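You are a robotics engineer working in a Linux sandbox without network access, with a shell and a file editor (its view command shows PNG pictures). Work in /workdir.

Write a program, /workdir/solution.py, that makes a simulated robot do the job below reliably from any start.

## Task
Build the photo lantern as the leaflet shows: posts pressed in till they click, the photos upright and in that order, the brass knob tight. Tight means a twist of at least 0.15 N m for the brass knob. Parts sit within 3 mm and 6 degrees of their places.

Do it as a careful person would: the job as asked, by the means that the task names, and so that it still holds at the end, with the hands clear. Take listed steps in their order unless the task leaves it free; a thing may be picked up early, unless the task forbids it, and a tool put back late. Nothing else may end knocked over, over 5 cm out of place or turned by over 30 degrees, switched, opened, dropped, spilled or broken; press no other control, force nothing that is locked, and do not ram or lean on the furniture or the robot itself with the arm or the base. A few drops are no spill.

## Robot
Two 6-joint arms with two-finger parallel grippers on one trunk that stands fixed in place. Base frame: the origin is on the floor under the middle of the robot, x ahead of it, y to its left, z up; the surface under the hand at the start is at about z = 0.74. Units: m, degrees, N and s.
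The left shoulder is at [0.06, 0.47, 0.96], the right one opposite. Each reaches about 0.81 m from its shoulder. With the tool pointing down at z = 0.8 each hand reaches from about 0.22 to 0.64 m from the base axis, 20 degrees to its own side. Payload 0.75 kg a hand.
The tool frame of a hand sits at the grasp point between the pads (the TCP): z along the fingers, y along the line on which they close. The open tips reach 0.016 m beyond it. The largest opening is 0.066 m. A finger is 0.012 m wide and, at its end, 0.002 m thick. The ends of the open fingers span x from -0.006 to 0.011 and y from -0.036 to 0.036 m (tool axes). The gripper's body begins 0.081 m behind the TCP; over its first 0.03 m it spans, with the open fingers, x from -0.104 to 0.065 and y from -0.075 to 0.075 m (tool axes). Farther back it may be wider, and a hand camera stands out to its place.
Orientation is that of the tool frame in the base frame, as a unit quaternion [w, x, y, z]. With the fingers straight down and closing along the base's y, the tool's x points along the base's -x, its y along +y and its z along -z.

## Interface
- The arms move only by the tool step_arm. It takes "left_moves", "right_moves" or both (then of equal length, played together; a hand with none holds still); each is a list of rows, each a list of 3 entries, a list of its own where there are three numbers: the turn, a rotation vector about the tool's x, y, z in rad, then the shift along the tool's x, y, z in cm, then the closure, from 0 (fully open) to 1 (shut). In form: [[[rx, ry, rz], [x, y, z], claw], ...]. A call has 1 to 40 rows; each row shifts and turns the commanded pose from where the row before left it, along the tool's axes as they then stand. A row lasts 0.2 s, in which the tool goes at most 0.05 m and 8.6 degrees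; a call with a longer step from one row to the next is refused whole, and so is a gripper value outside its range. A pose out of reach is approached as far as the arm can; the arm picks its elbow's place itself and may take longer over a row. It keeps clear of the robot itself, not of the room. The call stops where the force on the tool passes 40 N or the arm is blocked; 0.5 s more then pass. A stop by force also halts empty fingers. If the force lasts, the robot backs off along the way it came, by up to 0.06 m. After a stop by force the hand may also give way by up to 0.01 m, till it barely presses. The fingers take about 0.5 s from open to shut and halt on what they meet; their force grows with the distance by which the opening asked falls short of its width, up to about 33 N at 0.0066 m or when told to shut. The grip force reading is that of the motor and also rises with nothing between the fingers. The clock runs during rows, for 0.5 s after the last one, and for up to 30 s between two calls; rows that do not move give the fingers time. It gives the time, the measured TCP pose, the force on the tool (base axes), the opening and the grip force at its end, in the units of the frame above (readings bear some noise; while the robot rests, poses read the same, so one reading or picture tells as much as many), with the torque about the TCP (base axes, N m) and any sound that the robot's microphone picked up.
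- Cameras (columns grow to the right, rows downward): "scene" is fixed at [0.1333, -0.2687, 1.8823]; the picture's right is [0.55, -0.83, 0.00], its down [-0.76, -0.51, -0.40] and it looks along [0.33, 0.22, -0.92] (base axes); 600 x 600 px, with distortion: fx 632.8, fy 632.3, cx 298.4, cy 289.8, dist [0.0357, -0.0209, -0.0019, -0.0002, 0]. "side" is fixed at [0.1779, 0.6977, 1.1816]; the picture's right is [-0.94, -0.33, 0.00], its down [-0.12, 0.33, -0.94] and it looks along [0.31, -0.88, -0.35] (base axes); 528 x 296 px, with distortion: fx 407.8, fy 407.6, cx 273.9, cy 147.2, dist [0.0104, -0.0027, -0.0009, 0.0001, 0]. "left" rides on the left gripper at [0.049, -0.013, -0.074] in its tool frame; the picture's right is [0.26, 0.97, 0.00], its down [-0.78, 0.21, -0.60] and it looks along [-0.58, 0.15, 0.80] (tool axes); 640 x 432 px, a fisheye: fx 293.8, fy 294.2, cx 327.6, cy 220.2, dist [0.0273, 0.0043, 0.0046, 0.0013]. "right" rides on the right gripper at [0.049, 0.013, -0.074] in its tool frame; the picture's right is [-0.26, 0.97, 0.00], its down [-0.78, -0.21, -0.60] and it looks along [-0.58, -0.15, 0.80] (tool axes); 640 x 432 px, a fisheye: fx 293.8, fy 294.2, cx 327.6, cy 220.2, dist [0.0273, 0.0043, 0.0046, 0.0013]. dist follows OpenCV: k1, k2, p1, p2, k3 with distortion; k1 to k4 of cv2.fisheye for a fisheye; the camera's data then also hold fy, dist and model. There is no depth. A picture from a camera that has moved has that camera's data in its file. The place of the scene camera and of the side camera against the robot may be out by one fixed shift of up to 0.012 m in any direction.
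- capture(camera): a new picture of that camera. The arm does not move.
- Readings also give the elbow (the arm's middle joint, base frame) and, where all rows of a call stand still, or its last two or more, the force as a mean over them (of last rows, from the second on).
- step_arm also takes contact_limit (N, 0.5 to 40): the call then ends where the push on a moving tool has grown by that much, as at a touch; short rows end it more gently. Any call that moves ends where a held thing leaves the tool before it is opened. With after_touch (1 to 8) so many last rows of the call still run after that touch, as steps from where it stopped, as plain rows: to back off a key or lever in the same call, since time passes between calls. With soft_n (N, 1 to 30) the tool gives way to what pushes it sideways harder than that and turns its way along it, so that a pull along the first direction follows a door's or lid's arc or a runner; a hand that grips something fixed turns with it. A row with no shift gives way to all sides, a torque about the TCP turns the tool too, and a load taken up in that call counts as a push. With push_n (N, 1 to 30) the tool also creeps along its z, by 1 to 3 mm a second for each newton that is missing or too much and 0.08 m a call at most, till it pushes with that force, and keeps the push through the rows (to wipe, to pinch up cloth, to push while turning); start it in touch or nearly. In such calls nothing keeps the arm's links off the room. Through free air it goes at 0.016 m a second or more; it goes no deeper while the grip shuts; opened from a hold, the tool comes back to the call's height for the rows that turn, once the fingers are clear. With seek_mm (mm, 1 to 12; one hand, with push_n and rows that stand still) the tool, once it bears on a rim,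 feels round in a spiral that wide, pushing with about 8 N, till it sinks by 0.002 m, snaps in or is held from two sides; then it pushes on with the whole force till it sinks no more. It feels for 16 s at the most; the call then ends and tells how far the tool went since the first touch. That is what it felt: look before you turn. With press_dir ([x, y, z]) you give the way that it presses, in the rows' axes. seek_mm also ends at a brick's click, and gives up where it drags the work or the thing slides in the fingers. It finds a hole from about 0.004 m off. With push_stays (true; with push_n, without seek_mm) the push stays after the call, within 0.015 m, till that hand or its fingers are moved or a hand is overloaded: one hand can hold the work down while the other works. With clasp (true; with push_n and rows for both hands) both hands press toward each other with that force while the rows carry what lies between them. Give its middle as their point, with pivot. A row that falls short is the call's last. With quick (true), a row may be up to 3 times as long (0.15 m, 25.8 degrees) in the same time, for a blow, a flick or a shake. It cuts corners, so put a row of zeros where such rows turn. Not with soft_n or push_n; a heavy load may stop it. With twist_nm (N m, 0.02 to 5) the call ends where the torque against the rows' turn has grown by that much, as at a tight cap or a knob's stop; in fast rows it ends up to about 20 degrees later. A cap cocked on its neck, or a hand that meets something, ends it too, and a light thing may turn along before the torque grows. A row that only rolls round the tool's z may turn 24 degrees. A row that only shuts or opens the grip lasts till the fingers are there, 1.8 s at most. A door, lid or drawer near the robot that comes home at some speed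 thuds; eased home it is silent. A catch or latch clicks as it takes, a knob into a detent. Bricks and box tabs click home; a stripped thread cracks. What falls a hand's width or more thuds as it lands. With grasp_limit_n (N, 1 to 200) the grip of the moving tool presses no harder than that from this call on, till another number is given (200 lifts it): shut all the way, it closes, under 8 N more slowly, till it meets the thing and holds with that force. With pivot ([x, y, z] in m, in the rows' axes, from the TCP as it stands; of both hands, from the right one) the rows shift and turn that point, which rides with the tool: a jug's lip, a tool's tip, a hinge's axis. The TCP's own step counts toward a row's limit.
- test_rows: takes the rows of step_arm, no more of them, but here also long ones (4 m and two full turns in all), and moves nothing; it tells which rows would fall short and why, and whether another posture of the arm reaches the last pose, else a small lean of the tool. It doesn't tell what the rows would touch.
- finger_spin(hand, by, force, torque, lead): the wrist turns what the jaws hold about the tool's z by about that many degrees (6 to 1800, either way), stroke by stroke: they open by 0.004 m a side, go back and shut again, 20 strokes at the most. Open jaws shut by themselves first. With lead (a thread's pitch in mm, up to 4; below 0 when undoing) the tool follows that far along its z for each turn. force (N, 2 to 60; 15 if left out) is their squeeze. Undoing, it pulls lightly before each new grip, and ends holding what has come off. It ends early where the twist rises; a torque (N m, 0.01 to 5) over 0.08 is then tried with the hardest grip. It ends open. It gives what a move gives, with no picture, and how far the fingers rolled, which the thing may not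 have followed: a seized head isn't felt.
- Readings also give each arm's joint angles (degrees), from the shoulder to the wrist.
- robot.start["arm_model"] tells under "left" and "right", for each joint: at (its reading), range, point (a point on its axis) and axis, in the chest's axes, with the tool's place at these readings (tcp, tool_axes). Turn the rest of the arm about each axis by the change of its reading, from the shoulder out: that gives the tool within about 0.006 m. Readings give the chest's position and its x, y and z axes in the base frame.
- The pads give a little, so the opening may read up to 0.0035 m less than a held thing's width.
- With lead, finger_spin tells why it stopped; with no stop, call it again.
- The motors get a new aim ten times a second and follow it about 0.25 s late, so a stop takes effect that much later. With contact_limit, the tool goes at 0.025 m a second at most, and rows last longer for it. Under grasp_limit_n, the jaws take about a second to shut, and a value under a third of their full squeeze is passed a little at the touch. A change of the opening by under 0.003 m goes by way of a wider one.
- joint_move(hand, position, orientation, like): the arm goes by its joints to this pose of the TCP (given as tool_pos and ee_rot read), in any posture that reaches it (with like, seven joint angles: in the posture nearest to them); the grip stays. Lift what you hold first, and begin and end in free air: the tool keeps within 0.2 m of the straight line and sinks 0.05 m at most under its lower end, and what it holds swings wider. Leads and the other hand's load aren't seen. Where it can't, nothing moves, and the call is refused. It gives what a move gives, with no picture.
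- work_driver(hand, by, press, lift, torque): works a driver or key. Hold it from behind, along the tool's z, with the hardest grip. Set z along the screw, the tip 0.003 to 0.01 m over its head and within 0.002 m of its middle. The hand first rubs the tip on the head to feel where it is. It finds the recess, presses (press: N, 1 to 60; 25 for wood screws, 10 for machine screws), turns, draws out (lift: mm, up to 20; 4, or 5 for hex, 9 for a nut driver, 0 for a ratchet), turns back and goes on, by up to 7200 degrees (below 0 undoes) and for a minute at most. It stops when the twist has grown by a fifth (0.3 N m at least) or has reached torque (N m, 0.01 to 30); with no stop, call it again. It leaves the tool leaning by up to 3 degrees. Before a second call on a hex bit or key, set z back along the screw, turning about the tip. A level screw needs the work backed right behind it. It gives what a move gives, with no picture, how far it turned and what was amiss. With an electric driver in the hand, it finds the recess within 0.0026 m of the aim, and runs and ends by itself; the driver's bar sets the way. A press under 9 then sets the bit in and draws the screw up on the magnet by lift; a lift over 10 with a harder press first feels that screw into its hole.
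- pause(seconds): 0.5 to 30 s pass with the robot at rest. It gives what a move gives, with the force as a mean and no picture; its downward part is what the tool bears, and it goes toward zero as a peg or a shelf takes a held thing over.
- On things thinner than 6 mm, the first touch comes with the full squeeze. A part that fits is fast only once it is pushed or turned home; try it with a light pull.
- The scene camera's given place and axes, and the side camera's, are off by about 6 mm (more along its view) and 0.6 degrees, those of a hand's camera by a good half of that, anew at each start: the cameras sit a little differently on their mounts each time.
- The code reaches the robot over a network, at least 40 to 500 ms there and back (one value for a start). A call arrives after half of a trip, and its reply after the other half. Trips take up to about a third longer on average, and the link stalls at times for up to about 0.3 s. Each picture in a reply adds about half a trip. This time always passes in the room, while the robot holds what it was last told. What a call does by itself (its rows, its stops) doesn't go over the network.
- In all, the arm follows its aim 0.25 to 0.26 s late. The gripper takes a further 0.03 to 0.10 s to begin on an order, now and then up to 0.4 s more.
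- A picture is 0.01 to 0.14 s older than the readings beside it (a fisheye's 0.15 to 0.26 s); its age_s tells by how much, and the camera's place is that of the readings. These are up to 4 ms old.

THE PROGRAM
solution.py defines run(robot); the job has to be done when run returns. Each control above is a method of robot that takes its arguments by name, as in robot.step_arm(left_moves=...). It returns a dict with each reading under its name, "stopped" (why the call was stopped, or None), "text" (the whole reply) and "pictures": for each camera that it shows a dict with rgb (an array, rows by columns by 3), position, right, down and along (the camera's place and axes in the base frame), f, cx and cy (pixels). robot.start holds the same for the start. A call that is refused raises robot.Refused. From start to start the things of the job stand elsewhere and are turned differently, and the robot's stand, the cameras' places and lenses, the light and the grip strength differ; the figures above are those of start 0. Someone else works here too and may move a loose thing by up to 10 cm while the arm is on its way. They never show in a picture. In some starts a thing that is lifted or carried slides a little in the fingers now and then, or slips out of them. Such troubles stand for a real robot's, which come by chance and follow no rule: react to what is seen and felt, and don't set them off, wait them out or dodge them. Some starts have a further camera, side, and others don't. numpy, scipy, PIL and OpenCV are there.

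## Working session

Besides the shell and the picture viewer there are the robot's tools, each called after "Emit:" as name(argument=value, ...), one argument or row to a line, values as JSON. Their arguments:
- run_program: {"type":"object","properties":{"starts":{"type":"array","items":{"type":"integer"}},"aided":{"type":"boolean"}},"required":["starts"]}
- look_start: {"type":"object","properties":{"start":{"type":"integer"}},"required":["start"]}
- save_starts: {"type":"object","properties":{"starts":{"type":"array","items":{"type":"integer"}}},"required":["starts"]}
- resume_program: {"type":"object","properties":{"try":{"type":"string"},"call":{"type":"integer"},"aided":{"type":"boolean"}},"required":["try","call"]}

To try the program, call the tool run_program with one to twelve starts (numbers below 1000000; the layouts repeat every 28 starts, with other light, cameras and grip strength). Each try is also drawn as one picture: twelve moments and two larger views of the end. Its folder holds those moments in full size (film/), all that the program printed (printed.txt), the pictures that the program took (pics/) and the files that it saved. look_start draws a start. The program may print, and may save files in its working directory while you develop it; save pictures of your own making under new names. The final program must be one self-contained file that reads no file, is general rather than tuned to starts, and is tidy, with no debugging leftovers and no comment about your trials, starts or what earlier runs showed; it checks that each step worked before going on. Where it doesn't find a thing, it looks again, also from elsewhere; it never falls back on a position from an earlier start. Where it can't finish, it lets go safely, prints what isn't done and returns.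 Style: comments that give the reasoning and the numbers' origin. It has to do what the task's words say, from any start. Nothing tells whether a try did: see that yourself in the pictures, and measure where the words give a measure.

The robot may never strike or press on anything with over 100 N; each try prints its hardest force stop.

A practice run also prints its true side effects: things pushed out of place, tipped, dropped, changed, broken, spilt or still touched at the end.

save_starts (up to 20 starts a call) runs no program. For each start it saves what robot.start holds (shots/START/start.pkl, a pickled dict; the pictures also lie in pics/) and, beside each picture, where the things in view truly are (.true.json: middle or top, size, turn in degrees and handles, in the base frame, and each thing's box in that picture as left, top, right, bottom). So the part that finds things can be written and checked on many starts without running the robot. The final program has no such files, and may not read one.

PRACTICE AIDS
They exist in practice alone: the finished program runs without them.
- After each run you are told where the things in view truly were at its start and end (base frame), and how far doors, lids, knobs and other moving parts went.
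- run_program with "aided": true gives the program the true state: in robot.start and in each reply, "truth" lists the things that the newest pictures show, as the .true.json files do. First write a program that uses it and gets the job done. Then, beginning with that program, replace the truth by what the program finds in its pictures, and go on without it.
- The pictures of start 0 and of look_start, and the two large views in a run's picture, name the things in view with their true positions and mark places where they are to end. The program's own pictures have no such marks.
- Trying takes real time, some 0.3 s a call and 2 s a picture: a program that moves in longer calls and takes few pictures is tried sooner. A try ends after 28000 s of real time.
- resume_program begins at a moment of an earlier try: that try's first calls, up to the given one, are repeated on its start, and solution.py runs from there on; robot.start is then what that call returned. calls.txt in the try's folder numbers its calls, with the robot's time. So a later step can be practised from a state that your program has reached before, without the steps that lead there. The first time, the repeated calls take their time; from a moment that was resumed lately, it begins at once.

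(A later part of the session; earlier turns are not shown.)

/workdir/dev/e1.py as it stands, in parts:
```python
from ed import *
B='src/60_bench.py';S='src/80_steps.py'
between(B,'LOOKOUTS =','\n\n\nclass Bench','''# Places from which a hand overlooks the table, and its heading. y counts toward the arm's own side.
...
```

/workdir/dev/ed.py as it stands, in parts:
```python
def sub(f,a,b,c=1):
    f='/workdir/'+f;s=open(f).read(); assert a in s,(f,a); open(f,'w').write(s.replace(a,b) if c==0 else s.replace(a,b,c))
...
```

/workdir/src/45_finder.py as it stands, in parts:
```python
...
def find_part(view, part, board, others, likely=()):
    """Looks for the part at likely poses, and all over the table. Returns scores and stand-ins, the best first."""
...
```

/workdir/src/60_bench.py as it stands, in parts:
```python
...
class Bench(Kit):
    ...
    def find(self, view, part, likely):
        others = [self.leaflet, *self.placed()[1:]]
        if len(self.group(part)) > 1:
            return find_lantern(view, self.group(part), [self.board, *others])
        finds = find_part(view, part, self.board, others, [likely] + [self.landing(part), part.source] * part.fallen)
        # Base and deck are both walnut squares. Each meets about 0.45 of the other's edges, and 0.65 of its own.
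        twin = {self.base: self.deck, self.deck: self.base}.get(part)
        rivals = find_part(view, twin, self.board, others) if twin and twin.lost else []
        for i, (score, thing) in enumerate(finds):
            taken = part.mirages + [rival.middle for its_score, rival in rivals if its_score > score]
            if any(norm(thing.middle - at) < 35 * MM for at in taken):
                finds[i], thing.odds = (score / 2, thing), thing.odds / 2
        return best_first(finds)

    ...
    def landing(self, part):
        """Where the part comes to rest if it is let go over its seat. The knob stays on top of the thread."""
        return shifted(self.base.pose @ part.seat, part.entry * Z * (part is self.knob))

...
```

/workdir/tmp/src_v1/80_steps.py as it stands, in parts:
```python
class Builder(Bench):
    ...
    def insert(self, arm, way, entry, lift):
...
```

```bash
cd /workdir; cat src/80_steps.py
```

```text
# ---------------------------------------------------------------------------
# Handling parts
# ---------------------------------------------------------------------------

FEEL = 6.5  # N; above what the joints' friction shows in the force reading while the hand sinks slowly
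# Where to aim when a part doesn't go in: at the seen place first, then round it by about the error of sight.
AIMS = [np.zeros(3)] * 3 + [MM * point for radius in (0.8, 1.4) for point in ring(radius, 0, sides=5)]


class Handler(Planner):
    def reach_for(self, part, arm, grasp, width):
        """Brings the open fingers round the part, looking at it on the way."""
        def look():
            self.look(arm, part.carrier or part)
            if self.base.lost or (part is self.base and before != [other.lost for other in self.parts]):
                raise Trouble("something has been moved")

        self.park(self.other(arm))
        before = [other.lost for other in self.parts]
        self.travel(arm, part.pose @ grasp @ pose(-part.approach * Z), width)
        look()
        arm.settle(part.pose @ grasp @ pose(-part.approach * Z), TIP, 2 * MM, 5 * MM, 2 * DEG, 4)
        arm.glide(shifted(part.pose @ grasp, 3 * MM * Z), contact_limit=TOUCH)
        look()
        arm.settle(part.pose @ grasp, TIP, 0.8 * MM, 1 * MM)

    @staticmethod
    def close_on(part, arm):
        arm.set_width(0)
        note("   width", arm.width)
        if not arm.grips(part):
            part.carrier, part.own = None, part.pose
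            part.lost = part.fallen = True
            raise Trouble(f"the fingers didn't close on the {part.name}")

    def take(self, part, arm, grasp):
        note("TAKE", part.name, arm and (arm.side, round(180 - tilt_of(grasp) / DEG)), self.robot.n)
        self.reach_for(part, arm, grasp, opening(part))
        self.close_on(part, arm)
        arm.load, arm.grip, arm.clicked = part, inverse(arm.tool) @ part.pose, False
        part.mirages.clear()
        part.cov = spread(1, 1.5)  # closing fingers shift it a little
        if norm(self.off_seat(part)[:2]) > 20 * MM and (part in self.strewn or not part.fallen):
            part.source = part.pose

    def lift(self, arm):
        """Draws the held part straight out of its hole, slot or seat."""
        part = arm.load
        out = part.pose[:3, 2] if tilt_of(part.pose) < 5 * DEG else Z
        arm.glide(shifted(arm.tool, self.lift_for(part) * out), 5 * MM)
        self.look(arm)

    @staticmethod
    def sink(arm, place, to, push):
        """Lowers the held part to a height over a place. Returns whether it got there with less than that push (N).

        The force reads about 2 N on the way down, and 2 to 4 N more for each millimetre that the hand stays behind.
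        """
        asked = height = arm.load.pose[2, 3] - place[2, 3]
        while height > to and not (arm.clicked and arm.load.name == "post"):
            asked = min(asked, height) - np.clip(height - max(to, 0) - 4 * MM, 3 * MM, 15 * MM)
            reply = arm.glide(shifted(place, asked * Z) @ inverse(arm.grip), GENTLE, free=False)
            height = arm.load.pose[2, 3] - place[2, 3]
            state("sink %.1f" % (asked / MM), arm, place, reply)
            behind = (height - asked) / MM
            if np.clip(arm.force[2], behind, 5 * behind) > push:
                return False
        return True

    def inspect(self, arm, wanted, in_doubt=False):
        """A look at the held part. A hand sees its photo only edge-on, so then the other hand looks too."""
        self.look(arm, wanted)
        if in_doubt or arm.load in self.photos:
            with contextlib.suppress(Trouble):
                self.close_up(arm.load, [self.other(arm)], 0.26)

    def skim(self, arm, tool):
        """Carries the held part toward that pose as far as it can stay low: a short fall does little harm."""
        level = gap(tool, arm.tool) * (1, 1, 0, 0, 0, 0)
        start = shifted(arm.tool, (45 * MM - self.height(arm.load)) * Z)
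        for far in np.arange(norm(level) - 0.1, 0.05, -0.015):
            near = nudged(start, level * far / norm(level))
            if arm.strain(near) < MARGINAL and self.room(arm, near, arm.width, q=arm.solve(near)[0]) >= ROOM:
                return self.travel(arm, near)

    def bring(self, arm, goal, entry, clear):
        """Carries the held part over its goal (a stand-in) and feels it in. Returns how far it may drop."""
        part = arm.load
        cost, way, drop = self.best_end(arm, part, inverse(arm.grip), goal.pose, clear)
        note("BRING", part.name, round(cost, 2), drop)
        if cost == np.inf:
            raise Trouble(f"the {part.name} can't be brought there as it is held")
        goal.own = goal.own @ way

        def over(height, aside=0):
            """The tool's pose for that height, and the part's foot in the tool's frame."""
            return shifted(goal.pose, height * Z + aside) @ inverse(arm.grip), carry(arm.grip, part.shape.box[0][2] * Z)

        if part in self.strewn and goal.carrier:
            self.skim(arm, over(clear)[0])
        self.travel(arm, over(clear)[0])
        self.inspect(arm, goal.carrier)
        if arm.strain(over(entry)[0]) == np.inf:
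            raise Trouble(f"the {part.name} has turned in the fingers")
        arm.settle(*over(clear), 2 * MM, 5 * MM, 2 * DEG, 6)
        for misses, aside in enumerate(AIMS):
            arm.glide(over(max(entry + 4 * MM, drop), aside)[0], 5 * MM)
            if not entry:
                return drop
            self.inspect(arm, goal.carrier, misses > 1)
            ok = arm.settle(*over(entry + 2 * MM, aside), 0.5 * MM, 1 * MM, 0.6 * DEG)
            state("settled %s" % ok, arm, goal.pose)
            if part is self.knob:  # its thread carries it till it is turned
                return drop
            if self.sink(arm, shifted(goal.pose, aside), max(entry - 5 * MM, 0.4 * entry), FEEL):
                return drop
        self.base.lost = True  # a wide part hides the lantern
        raise Trouble(f"the {part.name} doesn't go in")

    @staticmethod
    def release(part, arm):
        arm.load = None
        arm.relax()
        arm.set_width(part.width + LOOSE)
        arm.glide(arm.tool @ pose(-part.approach * Z))

    def put_down(self, arm, place):
        """On the board or table, or back into the rack or a stand."""
        part = arm.load
        slotted = part not in self.strewn and tilt_of(place) < 10 * DEG
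        goal = part.at(place)
        drop = self.bring(arm, goal, TENON * MM * slotted, LIFT) * (not slotted)
        self.sink(arm, goal.pose, drop or -8 * MM, FEEL)
        if part.pose[2, 3] > place[2, 3] + drop + 7 * MM:
            raise Trouble(f"something is under the {part.name}")
        arm.load, part.pose = None, pose((*part.pose[:2, 3], place[2, 3]), goal.pose[:3, :3])
        part.cov = loosely(place) / 4 + part.stir
        self.release(part, arm)
        self.look(arm, part)

    def put_aside(self, part, path):
        """Moves the part to a handier place, off the base's path. Returns whether there is one."""
        place = self.best_place(part, path)
        if place is not None:
            self.relay(part, place)
        return place is not None

    def relay(self, part, place):
        note("MOVE", part.name, (part.pose[:3, 3] / MM).round(), (place[:3, 3] / MM).round(), round(tilt_of(part.pose) / DEG), round(tilt_of(place) / DEG))
        arm, grasp = self.choose(part, self.takes(part) + self.ends(part, place))
        self.take(part, arm, grasp)
        self.lift(arm)
        self.put_down(arm, place)

    def stand_up(self, part):
        for _ in range(3):
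            if part.toppled and part.tipping_holds and (place := self.best_tipping(part)) is not None:
                self.relay(part, place)
        if part.toppled:
            raise Trouble(f"the {part.name} has fallen over and can't be stood up")

    def free_hands(self):
        """After trouble: puts back what a hand still holds, and takes the hands out from between things."""
        for arm in self.arms:
            arm.call("pause", seconds=0.5)
            part = arm.load
            if part and part is not self.base:
                if arm.grips(part):
                    self.lift(arm)
                    self.put_down(arm, part.source)
                    continue
                # It has slipped out. Till it is found, the hands keep clear of the place below.
                arm.load, part.lost, part.fallen = None, True, True
                part.pose = laid(part.shape, part.pose, self.board)
            if arm.claw == 1:
                arm.load = None
                arm.set_width(arm.width + LOOSE)
            if self.room(arm, arm.tool, arm.width, q=arm.q) < ROOM:
                arm.glide(arm.tool @ pose(-45 * MM * Z))
        self.level_base()

    def level_base(self):
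        if not self.base.lost:
            self.base.pose = upright(*self.base.pose[:2, 3], BOARD_Z, yaw_of(self.base.pose))
            self.base.cov = loosely(self.base.pose) / 16


# ---------------------------------------------------------------------------
# The leaflet's steps
# ---------------------------------------------------------------------------

ROLL = 140 * DEG   # the wrist rolls this far either way in a stroke on the knob
PITCH = 1 * MM     # of the stud's thread
TIGHT = 0.205      # N m as read: the 0.15 asked for, the wrist's friction of 0.03, and the reading's noise
AMPLE = 0.25       # N m as read; a weak grip slips at about this
ATTEMPTS = 10


class Builder(Handler):
    def place_base(self):
        """Slides the base, which is too heavy to carry by one side, to where both hands can work on it."""
        path, blockers = self.plan_slide()
        for part in blockers:
            if not self.put_aside(part, path):
                raise Trouble(f"the {part.name} is in the base's way")
        if norm(gap(path[-1], path[0])) > MM:
            self.slide(path)
        cost, first_side = self.photo_cost(self.base.pose, self.takes_when_due(self.photos))
        if cost == np.inf:
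            raise Trouble("the base isn't within reach of both hands")
        # The corners farthest from the arm come first, so that the hand never reaches over a post.
        arm = min(self.arms, key=lambda arm: norm(arm.shoulder - self.posts[0].middle))
        corners = np.array(square(CORNER, BASE_TOP)) * MM
        self.give_seats(corners[np.argsort(-norm(carry(self.base.pose, corners) - arm.shoulder))], first_side)
        for part in self.strewn:  # a part close to the base may be out of reach once the lantern has grown
            with self.when_due(part, self.base.pose):
                later, ends = self.takes(part), self.ends(part)
            if min(routes(later, ends)) > routes(self.takes(part), ends)[1] + 1:
                self.put_aside(part, [self.base.pose])

    def slide(self, path):
        arm, grasp = self.sliding_grasp(path)
        self.take(self.base, arm, grasp)
        arm.glide(path[len(path) // 2] @ inverse(arm.grip), 5 * MM, free=False)
        lead, most = np.zeros(6), np.array([20 * MM, 20 * MM, 0, 0, 0, 8 * DEG])
        for _ in range(4):  # the soft arm trails its command under the drag, so the command has to lead
            arm.glide(nudged(path[-1], lead) @ inverse(arm.grip), 5 * MM, rest=1, free=False)
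            self.base.cov = loosely(path[-1]) / 2 + STANDING
            self.look(arm)
            miss = gap(path[-1], self.base.pose)
            note("   slid", miss[:3] / MM, miss[3:] / DEG, arm.force)
            if norm(miss[:2]) < 4 * MM and abs(miss[5]) < 2 * DEG:
                break
            lead = np.clip(lead + miss, -most, most)
        arm.load = None
        self.level_base()
        self.release(self.base, arm)
        self.look(arm, self.base)

    def fit(self, part):
        if part.lost:
            raise Trouble(f"the {part.name} is nowhere to be seen")
        if self.seated(part):  # it has fallen into its place
            return self.build_in(part, self.landing(part))
        self.stand_up(part)
        takes, ends = self.takes(part), self.ends(part)
        for _ in range(3 * (part in self.strewn)):
            if np.argmin(routes(takes, ends)) and self.put_aside(part, [self.base.pose]):
                takes = self.takes(part)
        arm, grasp = self.choose(part, takes + ends)
        note("PART", part.name, round((takes + ends).min(), 2))
        self.take(part, arm, grasp)
        self.lift(arm)
        goal = part.at(part.seat)
        goal.carrier = self.base
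        drop = self.bring(arm, goal, part.entry, part.clear)
        if part in self.posts:
            self.press_home(arm, goal)
        elif part is self.knob:
            self.start_thread(arm, goal)
        else:
            self.set_in(arm, goal, drop)

    def seated(self, part):
        """Whether the part is seen in its seat. Its top is what a camera sees best."""
        top = part.shape.box[1][2] * Z
        off = carry(part.pose, top) - carry(self.landing(part), top)
        note("SEATED", off / MM, round(tilt_of(part.pose) / DEG, 1)) if norm(off) < .02 else None
        if part is self.knob:  # nowhere but on the stud could it stay up there
            return norm(off) < 8 * MM and not part.toppled
        return part not in self.posts and norm(off[:2]) < 4.5 * MM and off[2] < 2.5 * MM and tilt_of(part.pose) < 4 * DEG

    def build_in(self, part, at=None):
        """From now on the part rides on the base: in its seat, or at that pose."""
        for arm in self.arms:
            arm.load = None
        part.carrier, part.lost = self.base, False
        part.own = part.seat if at is None else inverse(self.base.pose) @ at

    def press_home(self, arm, goal):
        post = arm.load
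        self.sink(arm, goal.pose, -8 * MM, 25)  # it clicks at about 12 N
        if not arm.clicked:
            raise Trouble("the post didn't click")
        self.build_in(post)
        self.release(post, arm)

    def set_in(self, arm, goal, drop):
        """Lowers the part till it rests, and sees that it is home, before and after letting go."""
        part = arm.load
        for push in (FEEL, 2 * FEEL, 3 * FEEL):
            if self.sink(arm, goal.pose, drop or -8 * MM, push) and not drop:
                self.base.lost = True
                raise Trouble(f"nothing carries the {part.name}")
            arm.relax()
            self.inspect(arm, self.base)
            if self.off_seat(part)[2] < drop + 2.5 * MM or tilt_of(part.pose) > 4 * DEG:  # askew, it would only jam
                break
        if self.off_seat(part)[2] > drop + 2.5 * MM:
            raise Trouble(f"the {part.name} sticks")
        expected = goal.pose, spread((1, 1, 1 + drop / MM / 2), 1)
        arm.load, (part.pose, part.cov) = None, expected
        self.release(part, arm)
        self.look(arm, part)
        if not self.seated(part):  # from where it shows better
            part.pose, part.cov = expected
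            self.close_up(part, [self.other(arm)])
        if not self.seated(part):
            raise Trouble(f"the {part.name} isn't in its seat")
        self.build_in(part)

    # -- The knob. The fingertips are 4 mm off the tool's axis, so the hand circles round the stud as it rolls.

    def rolled(self, arm, grasp, roll, press=0.0):
        """The tool's pose at the knob with the wrist at that roll."""
        at = shifted(self.knob.pose, -press * Z)
        return at @ upright(0, 0, 0, arm.solve(at @ grasp)[0][5] - roll) @ grasp

    def roll_to(self, arm, grasp, end, press=0.0, **options):
        rolls = np.linspace(arm.q[5], end, int(abs(end - arm.q[5]) / (8 * DEG)) + 2)[1:]
        arm.play([arm.solve(self.rolled(arm, grasp, roll, press))[0] for roll in rolls], free=not press, **options)

    def stroke(self, arm, grasp, twists):
        """Turns the knob clockwise as far as the wrist goes, adding to the twists read so far. Returns whether it is tight."""
        start, snug = arm.q[5], False
        try:
            self.roll_to(arm, grasp, ROLL, 1.5 * MM, twist_nm=0.11)
        except Trouble as stop:
            snug = "torque grew" in str(stop)
            if not snug:
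                raise
        height = self.off_seat(self.knob)[2] - PITCH * (arm.q[5] - start) / (2 * np.pi)
        self.knob.own = shifted(self.knob.seat, max(height, 0) * Z)
        note("   #%d stroke" % self.robot.n, round(height / MM, 1), round(arm.q[5] / DEG), snug, arm.torque, arm.force)
        # Once snug, the twist grows by 0.004 N m a degree. The hand turns on till it is ample, or till the
        # fingers have long been slipping. Even then each flat of the knob that they pass turns it a little tighter.
        end = min(arm.q[5] + 150 * DEG, ROLL + 20 * DEG)

        def reached(twist, times):  # one reading may be chance
            return np.greater(twists, twist).sum() >= times

        while snug and arm.q[5] < end and not (reached(AMPLE, 3) and reached(TIGHT, 6)):
            self.roll_to(arm, grasp, arm.q[5] + 7.5 * DEG, 0.2 * MM, rest=3)
            twists.append(arm.torque[2])
            note("   twist", arm.torque[2])
        return reached(TIGHT, 6)

    def start_thread(self, arm, goal):
        """Sets the knob on the stud with the wrist wound back, so that the thread has caught when the fingers open."""
        knob, grasp = self.knob, inverse(arm.grip)
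        self.roll_to(arm, grasp, -ROLL)
        self.look(arm, self.base)
        place, grasp = upright(*goal.pose[:3, 3], yaw_of(knob.pose)), inverse(arm.grip)
        ok = arm.settle(shifted(place, (knob.entry + 2 * MM) * Z) @ grasp, arm.grip[:3, 3], 0.5 * MM, 1 * MM, 0.6 * DEG, 16)
        state("settled %s" % ok, arm, place)
        self.sink(arm, place, knob.entry / 2, FEEL)
        self.build_in(knob, self.landing(knob))
        self.stroke(arm, grasp, [])
        self.release(knob, arm)

    def tighten(self):
        knob, grasp, width = self.knob, self.knob.holds[0].tool, self.knob.width + 12 * MM
        arm, _ = self.choose(knob, self.ends(knob))
        self.reach_for(knob, arm, inverse(knob.pose) @ self.rolled(arm, grasp, -ROLL), width)
        twists = []
        for _ in range(16):  # its 6 mm of thread take eight strokes
            self.close_on(knob, arm)
            if self.stroke(arm, grasp, twists):
                arm.set_width(knob.width + LOOSE)  # before the arm relaxes, which would twist it back
                return self.release(knob, arm)
            arm.relax()
            arm.set_width(width)
            self.roll_to(arm, grasp, -ROLL)
            self.look(arm, self.base)
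            arm.settle(self.rolled(arm, grasp, -ROLL), TIP, 1 * MM, 1.5 * MM, tries=4)
        raise Trouble("the knob doesn't come tight")

    # -- The whole job

    def give_up(self):
        """Puts down what is held, as near to a support as the hand gets, and takes the hands away."""
            self.free_hands()
        for arm in self.arms:
            if part := arm.load:
                    self.sink(arm, laid(part.shape, part.pose, self.board), -8 * MM, FEEL)
                    self.release(part, arm)

    def build(self):
        """Always works on the first step that isn't done. After trouble it begins anew, with empty hands."""
        steps = [("find the kit", self.survey, None), ("bring the base within reach", self.place_base, None)]
        steps += [(f"fit the {part.name}", functools.partial(self.fit, part), part) for part in self.parts[1:]]
        steps.append(("tighten the knob", self.tighten, None))
        done, failures, troubled = set(), collections.Counter(), False
        while open_steps := [(name, step) for name, step, part in steps if not (part.carrier if part else step in done)]:
            name, step = open_steps[0]
            if failures[step] >= ATTEMPTS:
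                self.give_up()
                break
            try:
                if troubled:
                    self.free_hands()
                if done and any(part.lost for part in self.parts):
                    failures[step] += len(self.search()) > 2 * len(LOOKOUTS)  # a search to the end counts as an attempt
                step()
                done.add(step)
                troubled = False
            except Exception as trouble:  # also a refused call, or sums that fail on a picture with nothing in it
                note("TROUBLE", self.robot.n, name, trouble, "" if isinstance(trouble, Trouble) else traceback.format_exc())
                print(f"{name}: {trouble}")
                failures[step] += 1
                troubled = True
        for arm in self.arms:
                self.park(arm)
        print("Not done: " + ", ".join(name for name, _ in open_steps) if open_steps else "The lantern is built.")


def run(robot):
    Builder(robot).build()
```

```bash
cd /workdir; cat src/45_finder.py; cat tmp/exp3.py; cat dev/we.py dev/crop.py
```

```text
# ---------------------------------------------------------------------------
# Finding things anywhere in a picture: colour proposes places, edges decide
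# ---------------------------------------------------------------------------

ASTRAY = 0.36  # m; what lies farther than this from the board isn't taken for a part of the kit


def tones(rgb):
    """Lightness, red against blue and green against both. Being logarithms, a colour cast only shifts them."""
    return np.log(rgb + 8) @ np.array([[1 / 3, 1, -0.5], [1 / 3, 0, 1], [1 / 3, -1, -0.5]], np.float32)


def table_grid(step, z):
    """Points over all the table that the arms can reach, rows along x."""
    x, y = np.meshgrid(np.arange(0.1, 0.9, step), np.arange(-0.8, 0.8, step), indexing="ij")
    return np.stack([x, y, np.full_like(x, z)], -1)


def find_board(view, board, riders, blinds):
    """The board is a bluish oblong on warm wood. What stands on it tells which way round it lies."""
    step = 5 * MM
    grid = table_grid(step, BOARD_Z)
    pixels = view.project(grid)
    light, warmth, _ = np.moveaxis(tones(view.sample(view.image, pixels)), -1, 0)
    seen = view.inside(pixels) & (light > np.percentile(light, 75) - 0.9)  # the robot and the floor are darker
    cool, warm = np.percentile(warmth[seen], (5, 70))
    bluish = (np.clip((cool + warm - 2 * warmth) / (warm - cool + 1e-6), -1, 1) * seen).astype(np.float32)
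    reach = np.arange(-85, 86) * step
    offsets = np.stack(np.meshgrid(reach, reach, 0, indexing="ij"), -1)[:, :, 0]
    guesses = []
    for yaw in np.arange(-90, 90, 3) * DEG:
        beyond = (abs(offsets @ turn(yaw * Z))[..., :2] - np.array(BOARD_HALF) * MM).max(-1)
        kernel = (beyond < 0) * np.where(beyond > -0.03, 1, 0.3) - ((beyond > 0) & (beyond < 0.03))
        score = cv2.filter2D(bluish, -1, kernel.astype(np.float32), borderType=cv2.BORDER_CONSTANT)
        guesses.append((score.max(), yaw, *grid.reshape(-1, 3)[score.argmax()]))
    _, yaw, *place = max(guesses)
    tries = []
    for way in (0, np.pi):
        board.pose = upright(*place, yaw + way)
        fit = view.find_thing([board, *riders], spread((8, 8, 12), (0.5, 0.5, 1.5)), blinds)
        tries.append((fit.share(), board.pose))
    share, found = best_first(tries)[0]
    # The board lies level on the table: whatever else was seen is the camera's error.
    board.pose = upright(*found[:2, 3], BOARD_Z, yaw_of(found))
    view.anchor = board.pose @ inverse(found) @ view.anchor
    return share


def tones_against_board(view, board, others):
    """The picture's tones less the board's, which takes out the light's and the camera's colour."""
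    points = carry(board.pose, np.random.default_rng(0).uniform(-1, 1, (1500, 3)) * (*BOARD_HALF, 0) * MM)
    points = points[view.inside(view.project(points))]
    points = points[~view.hidden(points, others)]
    picture = tones(view.image)
    if len(points) < 10:  # then the table fills the picture
        return picture - np.median(picture[picture[..., 0] > np.median(picture[..., 0])], 0) + (0.3, *WOOD[0][1:])
    return picture - np.median(view.sample(picture, view.project(points)[None])[0], 0)


def find_leaflet(view, leaflet, board, others):
    """It stands about 0.3 m behind the board's middle line, anywhere along it."""
    tries = []
    for along in np.arange(-0.3, 0.31, 0.06):
        leaflet.pose = board.pose @ pose((0.3, along, TABLE_Z - BOARD_Z))
        fit = view.find_thing([leaflet], spread((12, 15, 1), (0.2, 0.2, 3)), others, 2)
        tries.append((fit.share(), leaflet.pose))
    share, leaflet.pose = best_first(tries)[0]
    return share


def beyond_board(board, points):
    """The level vectors from the nearest point of the board to these points."""
    own = carry(inverse(board.pose), points) * (1, 1, 0)
    half = np.array([*BOARD_HALF, 0]) * MM
    return (own - np.clip(own, -half, half)) @ board.pose[:3, :3].T


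def laid(shape, at, board):
    """That pose let down on the board or on the table, or tilted across the board's edge."""
    skin = carry(at, shape.skin)
    low = skin[:, 2].min()
    middle = np.r_[carry(at, sum(shape.box) / 2)[:2], low]
    out, slope, level = beyond_board(board, middle), 0.0, BOARD_Z
    if norm(out):
        foot = (skin[skin[:, 2] < low + MM] - middle) @ out / norm(out) + norm(out)
        slope = (BOARD_Z - TABLE_Z) / foot.max() if foot.min() < 0 and foot.max() > 20 * MM else 0
        level = BOARD_Z - slope * norm(out) if slope else TABLE_Z
    tilt = turn(np.cross(Z, out) / (norm(out) + 1e-9) * np.arctan(slope))
    return pose((*middle[:2], level), tilt) @ shifted(at, -middle)


def propped(thing, supports, eye):
    """Raises a thing along the line of sight and tilts it, till it rests on whatever low supports it is in."""
    floor = carry(thing.pose, thing.shape.skin)[:, 2].min()
    supports = [other for other in supports if norm(other.middle - thing.middle) < other.radius + thing.radius]
    for _ in range(2):
        skin, middle = carry(thing.pose, thing.shape.skin), thing.middle
        tops = np.array([np.full(len(skin), floor), *(other.top_over(skin) for other in supports)])
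        ground = (tops * (tops < floor + 45 * MM)).max(0)
        # It comes to rest with its middle as low as can be.
        levers = np.c_[np.ones(len(skin)), np.cross(skin - middle, Z)[:, :2]]
        rise, *tilt = linprog((1, 0, 0), -levers, skin[:, 2] - ground, bounds=[(None, None), (-0.3, 0.3), (-0.3, 0.3)]).x
        sight = (eye - middle) / max((eye - middle)[2], 50 * MM)
        thing.pose = pose(middle + rise * np.r_[sight[:2], 1], turn((*tilt, 0))) @ shifted(thing.pose, -middle)


def likeness(colours, tone):
    return np.exp(-0.5 * (((colours - tone[0]) / tone[1]) ** 2).mean(-1))


def find_part(view, part, board, others, likely=()):
    """Looks for the part at likely poses, and all over the table. Returns scores and stand-ins, the best first."""
    colours = tones_against_board(view, board, others)
    alike = likeness(colours, part.tone)
    alike *= np.minimum(alike / (likeness(colours, WOOD) + 1e-9), 1) ** 3
    unexplained = np.where(view.covered([board, *others]), np.minimum(alike, 0.3), alike)

    def colour_score(points, image=unexplained):
        pixels = view.project(points)
        flat = pixels.reshape(-1, 2).astype(int).clip(0, np.array(image.shape[::-1]) - 1)
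        return (image[flat[:, 1], flat[:, 0]].reshape(pixels.shape[:-1]) * view.inside(pixels)).mean(-1)

    # Cells of 10 mm are sifted by colour, and those that pass are searched for edges in steps of 2.5 mm.
    cells = table_grid(10 * MM, BOARD_Z).reshape(-1, 3)
    out = norm(beyond_board(board, cells))
    cells[out > 0, 2] = TABLE_Z
    cells = cells[(out < ASTRAY) & view.inside(view.project(cells))]
    fine = np.array(list(itertools.product((-3.75, -1.25, 1.25, 3.75), repeat=2))) @ (X, Y) * MM
    guesses = []
    for axes in part.lies():
        rise = -(part.shape.skin @ axes[2]).min() * Z
        colour = colour_score(cells[:, None] + rise + part.shape.core @ axes.T)
        passed = np.flatnonzero(colour > max(0.2, 0.5 * colour.max(initial=0)))
        tiles = np.floor(cells[passed, :2] / 0.06) @ (1, 1000)
        for tile in np.unique(tiles):
            chosen = passed[tiles == tile]
            middle = cells[chosen].mean(0) + rise
            marks = view.marks([part.at(pose(middle, axes))], spacing=2).thinned(60)
            places = (cells[chosen, None] + rise + fine).reshape(-1, 3)
            pixels = view.project(marks.points + (places - middle)[:, None])
            score = view.edge_score(marks, pixels, 2) * np.repeat(colour[chosen], len(fine)) ** 0.5
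            guesses.append((score.max(), pose(places[score.argmax()], axes)))
    guesses = [at for _, at in best_first(guesses)]
    guesses = [at for tilt in part.tilts for at in [at for at in guesses if round(tilt_of(at) / DEG) == tilt][:10]]
    finds = []

    def consider(at, fit, odds, image=unexplained):
        stand_in = part.at(at)
        stand_in.cov, stand_in.odds = fit.cov[probe], odds * colour_score(carry(at, part.shape.core), image) ** 0.5
        if number < len(likely) or not any(stand_in.overlaps(other) for other in (board, *others)):
            finds.append((fit.share() * stand_in.odds, stand_in))

    for number, at in enumerate([*likely, *guesses]):
        probe = part.at(at)
        for _ in range(2):
            if number >= len(likely):
                probe.pose = laid(part.shape, pose(probe.pose[:3, 3], at[:3, :3]), board)
            fit = view.fit([probe], {probe: (probe.pose, loosely(probe.pose))}, [board, *others], (6, 3))
        consider(probe.pose, fit, 1)
        if part.fallen:  # it is less likely to lie or lean on something
            low = probe.middle[2]
            if number >= len(likely):
                propped(probe, [board, *others], view.camera[:3, 3])
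            raised = probe.middle[2] > low + 4 * MM
            fit = view.find_thing([probe], spread(4, 10), [board, *others], 3)
            consider(probe.pose, fit, 0.75, alike if raised else unexplained)
    return best_first(finds)


def best_first(finds):
    return sorted(finds, key=lambda find: -find[0])


def agreement(views, thing, others):
    """Fits a stand-in from find_part to several views, whose cameras err by a millimetre. Returns its score."""
    shares = []
    for view in 2 * views:
        fit = view.fit([thing], {thing: (thing.pose, thing.cov + spread((1, 1, 0.3), 0.3))}, others, (6, 3))
        thing.cov = fit.cov[thing]
        shares.append(fit.share())
    return np.mean(shares[len(views):]) * thing.odds


def hole_seen(view, part, at):
    """How well the face that is in sight agrees with having a hole, or none. Chance makes less than 1 of this."""
    eye = carry(inverse(at), view.camera[:3, 3]) - part.waist * Z
    end = part.shape.box[int(eye[2] > 0)][2]
    rings = np.array([ring(radius * MM, end) for radius in (1, 2, 2.6, 5, 6)])  # three in the hole, two round it
    if abs(eye[2]) < 0.5 * norm(eye) or view.hidden(carry(at, rings[-1]), []).any():
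        return 0.0
    if not any(abs(part.shape.edges[part.shape.edges[:, 7] == HOLE, 2] - end) < MM):
        return 2.0  # between a smooth face, which gives 0.7 at most, and a hole, which gives 3 to 13
    asides = np.array([(0, 0, 0), *ring(1.2, 0, sides=6), *ring(2.4, 0, sides=12)]) * MM
    greys = [view.sample(view.image, view.project(carry(at, rings + aside))).mean(-1) + 1 for aside in asides]
    return max(np.log(np.percentile(grey[3:], 10) / np.percentile(grey[:3], 30)) for grey in greys) / 0.15


def ends_seen(view, part, at):
    """The same for a post's tenon and peg, by how many of their marks meet edges."""
    post = part.at(at)
    view.fit([post], {post: (at, spread(2, 1))}, reaches=(6, 3))
    ends = Thing("ends", post_ends_shape(), post.pose)
    fit = view.fit([ends], {ends: (ends.pose, spread(0.3, 0.1))}, [post], (3,))
    return (fit.share() - SEEN) * fit.count() / 2.5


def way_up(view, part, at):
    """That pose, or the same upside down: a post, the cowl and the knob have much the same outline either way."""
    seen = {"post": ends_seen, "cowl": hole_seen, "knob": hole_seen}.get(part.name)
    flipped = at @ pose(2 * part.waist * Z, tipped(0, 180))
    note("   way up", [(round(tilt_of(w) / DEG), round(float(seen(view, part, w)), 1)) for w in (at, flipped)]) if seen else None
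    return flipped if seen and seen(view, part, flipped) > seen(view, part, at) + 1 else at


def loosely(at):
    """The covariance of a pose that is only roughly known. What lies level stays level."""
    level = abs(at[2, :3]).max() > np.cos(1.5 * DEG)
    return spread((4, 4, 0.1), (0.1, 0.1, 5)) if level else spread((4, 4, 1), (2, 2, 5))


def find_lantern(view, things, others):
    """Looks for the base, with what is built on it, round its last place. Returns what find_part does."""
    base, tries = things[0], []
    last = base.pose
    for yaw in np.arange(-45, 45, 15) * DEG:
        base.pose = upright(*last[:2, 3], BOARD_Z, yaw_of(last) + yaw)
        fit = view.find_thing(things, spread((40, 40, 0.1), (0.1, 0.1, 4)), others, 3)
        tries.append((fit.share(), base.at(base.pose)))
    base.pose = last
    return best_first(tries)


def name_photos(views, photos, board, others):
    """The frames differ only in colour: swaps their poses, so that each photo stands where its colour is."""
    votes = np.zeros((len(photos),) * 2)
    for view in views:
        colours = tones_against_board(view, board, others)
        for i, frame in enumerate(photos):
            points = carry(frame.pose, frame.shape.core)
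            points = points[view.inside(view.project(points))]
            points = points[~view.hidden(points, [other for other in others if other is not frame])]
            if len(points):
                seen = view.sample(colours, view.project(points)[None])
                votes[:, i] += [likeness(seen, photo.tone).sum() for photo in photos]
    order = max(itertools.permutations(range(len(photos))), key=lambda order: np.trace(votes[:, order]))
    for photo, at in zip(photos, [photos[i].pose for i in order]):
        photo.pose = at


class Enough(BaseException):
    pass


_fit, _stand_up = Builder.fit, Builder.stand_up
DROPPED = []


def tru(self, part):
    t = [t for t in self.robot.truth if part.name.split()[-1] in t['name'].split()[-1]]
    t = min(t, key=lambda t: norm(np.array(t['centre']) - part.middle) - (t.get('tilt', 0) > 8)) if t else None
    note('TRUTH', part.name, t and (t['centre'], t.get('tilt')), part.middle.round(3) * 1000, round(tilt_of(part.pose) / DEG), part.lost)


def fit(self, part):
    if part not in self.posts or self.robot.t > 1000:
        raise Enough()
    if part in DROPPED or part.fallen and part.toppled:
        tru(self, part)
        _fit(self, part)
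        return note('MOVE DONE', self.posts.index(part), round(self.robot.t))
    rng = np.random.default_rng(int(abs(self.robot.start['left_tool_pos'][1]) * 1e4) + len(DROPPED))
    arm, grasp = self.choose(part, self.takes(part) + self.ends(part))
    self.take(part, arm, grasp)
    self.lift(arm)
    kind = rng.integers(5)
    over = shifted(self.base.pose @ part.seat, part.clear * Z + np.r_[rng.normal(size=2) * 3 * MM, 0]) @ inverse(arm.grip)
    if kind >= 3:
        self.travel(arm, over)
    elif kind >= 1:
        play = arm.play; arm.play = lambda rows, **k: play(rows[:int(len(rows) * rng.uniform(.2, .8)) + 1], **k)
        self.travel(arm, over); del arm.play
    else:
        arm.glide(shifted(arm.tool, np.r_[rng.normal(size=2) * 3 * MM, 0]))
    DROPPED.append(part)
    note('TROUBLE DROP', kind, round(self.height(part) / MM))
    arm.load = None; arm.set_width(.06); arm.glide(arm.tool @ pose(-.04 * Z)); arm.set_width(0); arm.load = part
    raise Trouble('dropped')


Builder.fit = fit
_run1 = _run


def _run(robot):
    with contextlib.suppress(Enough):
        _run1(robot)


_examine = Bench.examine


def examine(self, *a):
    if self.robot.t > 1150:
        raise Enough()
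    return _examine(self, *a)


Bench.examine = examine
from crop import *
ENDS=Shape();ENDS.cone(3,POST_TOP,3,108);ENDS.cone(3,108,1.9,PEG_TOP);ENDS.circle(1.9,PEG_TOP);ENDS.block(square(5.6,.3-TENON),square(5.6,0))
FL=pose(POST_TOP*MM*Z,tipped(0,180))
def test(v,p,at,others):
    pr=p.at(at);f=v.fit([pr],{pr:(at,spread(2,1))},others,(6,3));e=Thing('e',ENDS,pr.pose)
    g=v.fit([e],{e:(e.pose,spread(.3,.1))},others+[pr],(3,))
    return f.share(),g.share(),g.count()
ims=[];lab=[]
for run in ('45','106','119','101','112','127'):
    run='033_start'+run;r=R[run]=Replay(run);k=0
    for n,side,bef,aft in r.looks:
        ps=[i for i in range(1,5) if not aft['things'][i]['lost'] and 60*DEG<tilt_of(aft['things'][i]['own'])<120*DEG]
        if not ps: continue
        b,arm,v=load('%s:%d'%(run,n));p=b.parts[ps[0]];o=[t for t in b.placed() if t is not p]
        a,c=test(v,p,p.pose,o),test(v,p,p.pose@FL,o)
        k+=1
        if k>5: continue
        ims.append(crop(v,p,False,200,1.15));c0=v.project(carry(p.pose,-.006*Z))-v.project(p.middle);cv2.line(ims[-1],(100,100),tuple((100+20*c0/norm(c0)).astype(int)),(0,255,0),2);cv2.circle(ims[-1],(100,100),3,(0,0,255),-1)
        lab.append('%s:%d %.2f %.2f/%d %.2f/%d'%(run[9:],n,a[0]-c[0],a[1],a[2],c[1],c[2]))
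cv2.imwrite('/workdir/tmp/a.png',mont(ims,7,1,[l.replace('0.','.') for l in lab]))
"""crop.py PART RUN:CALL ... [draw] -> tmp/a.png, zoomed on the part."""
from sol import *
R={}
def load(a,before=False):
    run,n=a.split(':');n=int(n)
    r=R[run]=R.get(run) or Replay(run);b=bench_for(r)
    n,side,bef,after=min(r.looks,key=lambda l:abs(l[0]-n))
    restore(b,bef if before else after);arm=getattr(b,side);r.n=n
    v=View(r.capture(side)['pictures'][side],arm.tool,arm.mount)
    v.riders=arm.hand(np.eye(4),arm.width,1.2*MM)[:2]
    return b,arm,v
def crop(v,th,marks=True,size=280,grow=1.25):
    c=v.project(th.middle);h=max(12,int(grow*th.radius/norm(th.middle-v.camera[:3,3])*v.focal[0]));s=size/2/h
    M=np.array([[s,0,size/2-s*c[0]],[0,s,size/2-s*c[1]]])
    im=cv2.warpAffine(v.rgb[...,::-1].copy(),M,(size,size),flags=cv2.INTER_CUBIC)
    if marks:
        m=v.marks([th],(),3)
        for p in m.pixels@M[:,:2].T+M[:,2]: cv2.circle(im,tuple(np.round(p*16).astype(int)),14,(0,0,255),-1,cv2.LINE_AA,4)
    return im
if __name__=='__main__':
    args=[a for a in sys.argv[2:] if ':' in a];ims=[]
    for a in args:
        b,arm,v=load(a);ims.append(crop(v,getattr(b,sys.argv[1]),'draw' in sys.argv))
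    cv2.imwrite('/workdir/tmp/a.png',mont(ims,5,1,[a[9:] for a in args]))
```

```bash
cd /workdir; export OMP_NUM_THREADS=1; cat dev/ed.py; cat dev/sol.py; grep -n "waist" src/*.py
python3 - <<'E'
import sys;sys.path.insert(0,'dev')
from ed import *
sub('src/60_bench.py',"""        finds = find_part(view, part, self.board, others, [likely] + [self.landing(part), part.source] * part.fallen)
""","""        likely = [likely, self.landing(part), part.source] if part.fallen else [likely]
        finds = find_part(view, part, self.board, others, likely)
""")
E
python3 build.py dev
```

```text
def sub(f,a,b,c=1):
    f='/workdir/'+f;s=open(f).read(); assert a in s,(f,a); open(f,'w').write(s.replace(a,b) if c==0 else s.replace(a,b,c))
def between(f,a,b,new):
    f='/workdir/'+f;s=open(f).read(); i=s.index(a); j=s.index(b,i) if b else len(s); open(f,'w').write(s[:i]+new+s[j:])
"""Loads the sources and the hook; a fake robot for dry runs of planning."""
import glob,sys,pickle,json,time
sys.path.insert(0,'/workdir/dev')
from mont import mont,zoom
import tr
AIDED=False
for _f in sorted(glob.glob('/workdir/src/*.py'))+['/workdir/dev/hook.py']: exec(compile(open(_f).read(),_f,'exec'))
def draw(v,things,others=(),s=2,gamma=.7,spacing=4):
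    im=cv2.resize((255*(v.rgb[...,::-1]/255.)**gamma).astype(np.uint8),None,fx=s,fy=s,interpolation=cv2.INTER_CUBIC)
    m=v.marks(things,others,spacing)
    for p,w in zip(m.pixels,m.weight): cv2.circle(im,tuple(np.round(((p+.5)*s-.5)*16).astype(int)),12,(0,0,255) if w>.5 else (0,255,255),-1,cv2.LINE_AA,4)
    return im
class Fake:
    """Kinematics with backlash only."""
    class Refused(Exception): pass
    def __init__(s,n):
        s.start=tr.start(n);th,p=tr.truth(n);s.start['truth']=list(th.values());s.arms={h:Arm(s,h) for h in('left','right')};s.t=0;s.n=0
        s.q={h:a.q for h,a in s.arms.items()};s.aim={h:a.chain(a.balanced(a.q))[2] for h,a in s.arms.items()};s.w={h:.066 for h in s.arms};s.hold=0.
    noise=0;rng=np.random.default_rng(0);nz=np.zeros(6);amp=1
    def wander(s,h,r,p):
        if s.noise and (norm(p)>.005 or norm(r)>.01*DEG):
            s.nz=.82*s.nz+.57*s.rng.normal(size=6);s.amp=np.hypot(1,norm(p)/1.15)
        return nudged(s.aim[h],s.noise*s.nz*np.r_[[.45*MM*s.amp]*3,[.11*DEG]*3])
    def reply(s):
        o=dict(t=s.t,stopped=None,text='',pictures={})
        for h,a in s.arms.items():
            T=a.chain(s.q[h])[2]
            o.update({h+'_tool_pos':T[:3,3],h+'_ee_rot':np.roll(Rotation.from_matrix(T[:3,:3]).as_quat(),1),h+'_width':s.w[h],h+'_contact_force':[0,0,0],h+'_torque':[0,0,0],h+'_joint angles':np.insert(s.q[h]*a.signs/DEG,2,0)})
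        return o
    def step_arm(s,**k):
        s.n+=1
        for h,a in s.arms.items():
            for r,p,c in k.get(h+'_moves',[]):
                assert norm(r)<8.6*DEG and norm(p)<5 and 0<=c<=1
                s.aim[h]=s.aim[h]@pose(np.array(p)/100,turn(r));qc=a.joints_for(s.wander(h,r,p))[0]-(a.balanced(s.q[h])-s.q[h])*1.05;s.q[h]=np.clip(s.q[h],qc-FRICTION*1.1,qc+FRICTION*1.1);s.w[h]=max(.066*(1-c),s.hold);s.t+=.2
        s.t+=.7;return s.reply()
    def finger_spin(s,**k): return s.reply()
    def pause(s,**k): return s.reply()
class Replay:
    class Refused(Exception): pass
    def __init__(s,run):
        s.dir='/workdir/runs/'+run;s.looks,s.calls,s.start=pickle.load(open(s.dir+'/rec.pkl','rb'));s.t=0;s.n=0;s.calls={c[0]:c for c in s.calls}
        caps=[n for n in sorted(s.calls) if s.calls[n][1]=='capture'];s.files=dict(zip(caps[::-1],sorted(glob.glob(s.dir+'/pics/*.png'),key=lambda f:-int(f.split('/')[-1].split('_')[0]))))
    def pause(s,**k):
        s.n+=1;return s.calls[s.n][3]
    def capture(s,camera):
        s.n+=1;p=dict(s.calls[s.n][4][camera]);p['rgb']=cv2.imread(s.files[s.n])[...,::-1].copy();return dict(pictures={camera:p})
def bench_for(robot):
    f=Arm.find_camera;Arm.find_camera=lambda s,p:1
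    b=Builder(robot);Arm.find_camera=f;return b
src/35_kit.py:50:        self.waist = 0.0         # the middle of its widest piece
src/35_kit.py:65:    def may_topple(self, tilts, waist, held_at=None):
src/35_kit.py:67:        self.tilts, self.waist = tilts, waist * MM
src/35_kit.py:68:        self.tipping_holds = [Hold((2 * np.sign(p), 0, held_at or waist), p, 0) for p in (50, -38, 142, 137, -130, 90, 115, -65)]
src/45_finder.py:188:    eye = carry(inverse(at), view.camera[:3, 3]) - part.waist * Z
src/45_finder.py:212:    flipped = at @ pose(2 * part.waist * Z, tipped(0, 180))
src/50_arm.py:50:        waist = turn(q[0] * Z)
src/50_arm.py:51:        upper = pose(self.shoulder, waist @ turn((q[1] + BEND) * Y))
src/50_arm.py:52:        fore = pose(carry(upper, UPPER_ARM * Z), waist @ turn((q[1] + q[2]) * Y))
src/50_arm.py:56:        about = np.array([Z, waist[:, 1], waist[:, 1], fore[:3, 2], rolled[:, 1], axes[:, 2]])
src/50_arm.py:66:        waist = np.arctan2(to[1], to[0])
src/50_arm.py:67:        rest = (turn(waist * Z) @ turn((shoulder + elbow) * Y)).T @ reading[:3, :3]
src/50_arm.py:68:        return np.array([waist, shoulder - BEND, elbow + BEND, np.arctan2(rest[1, 2], rest[0, 2]),
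2578 lines
```

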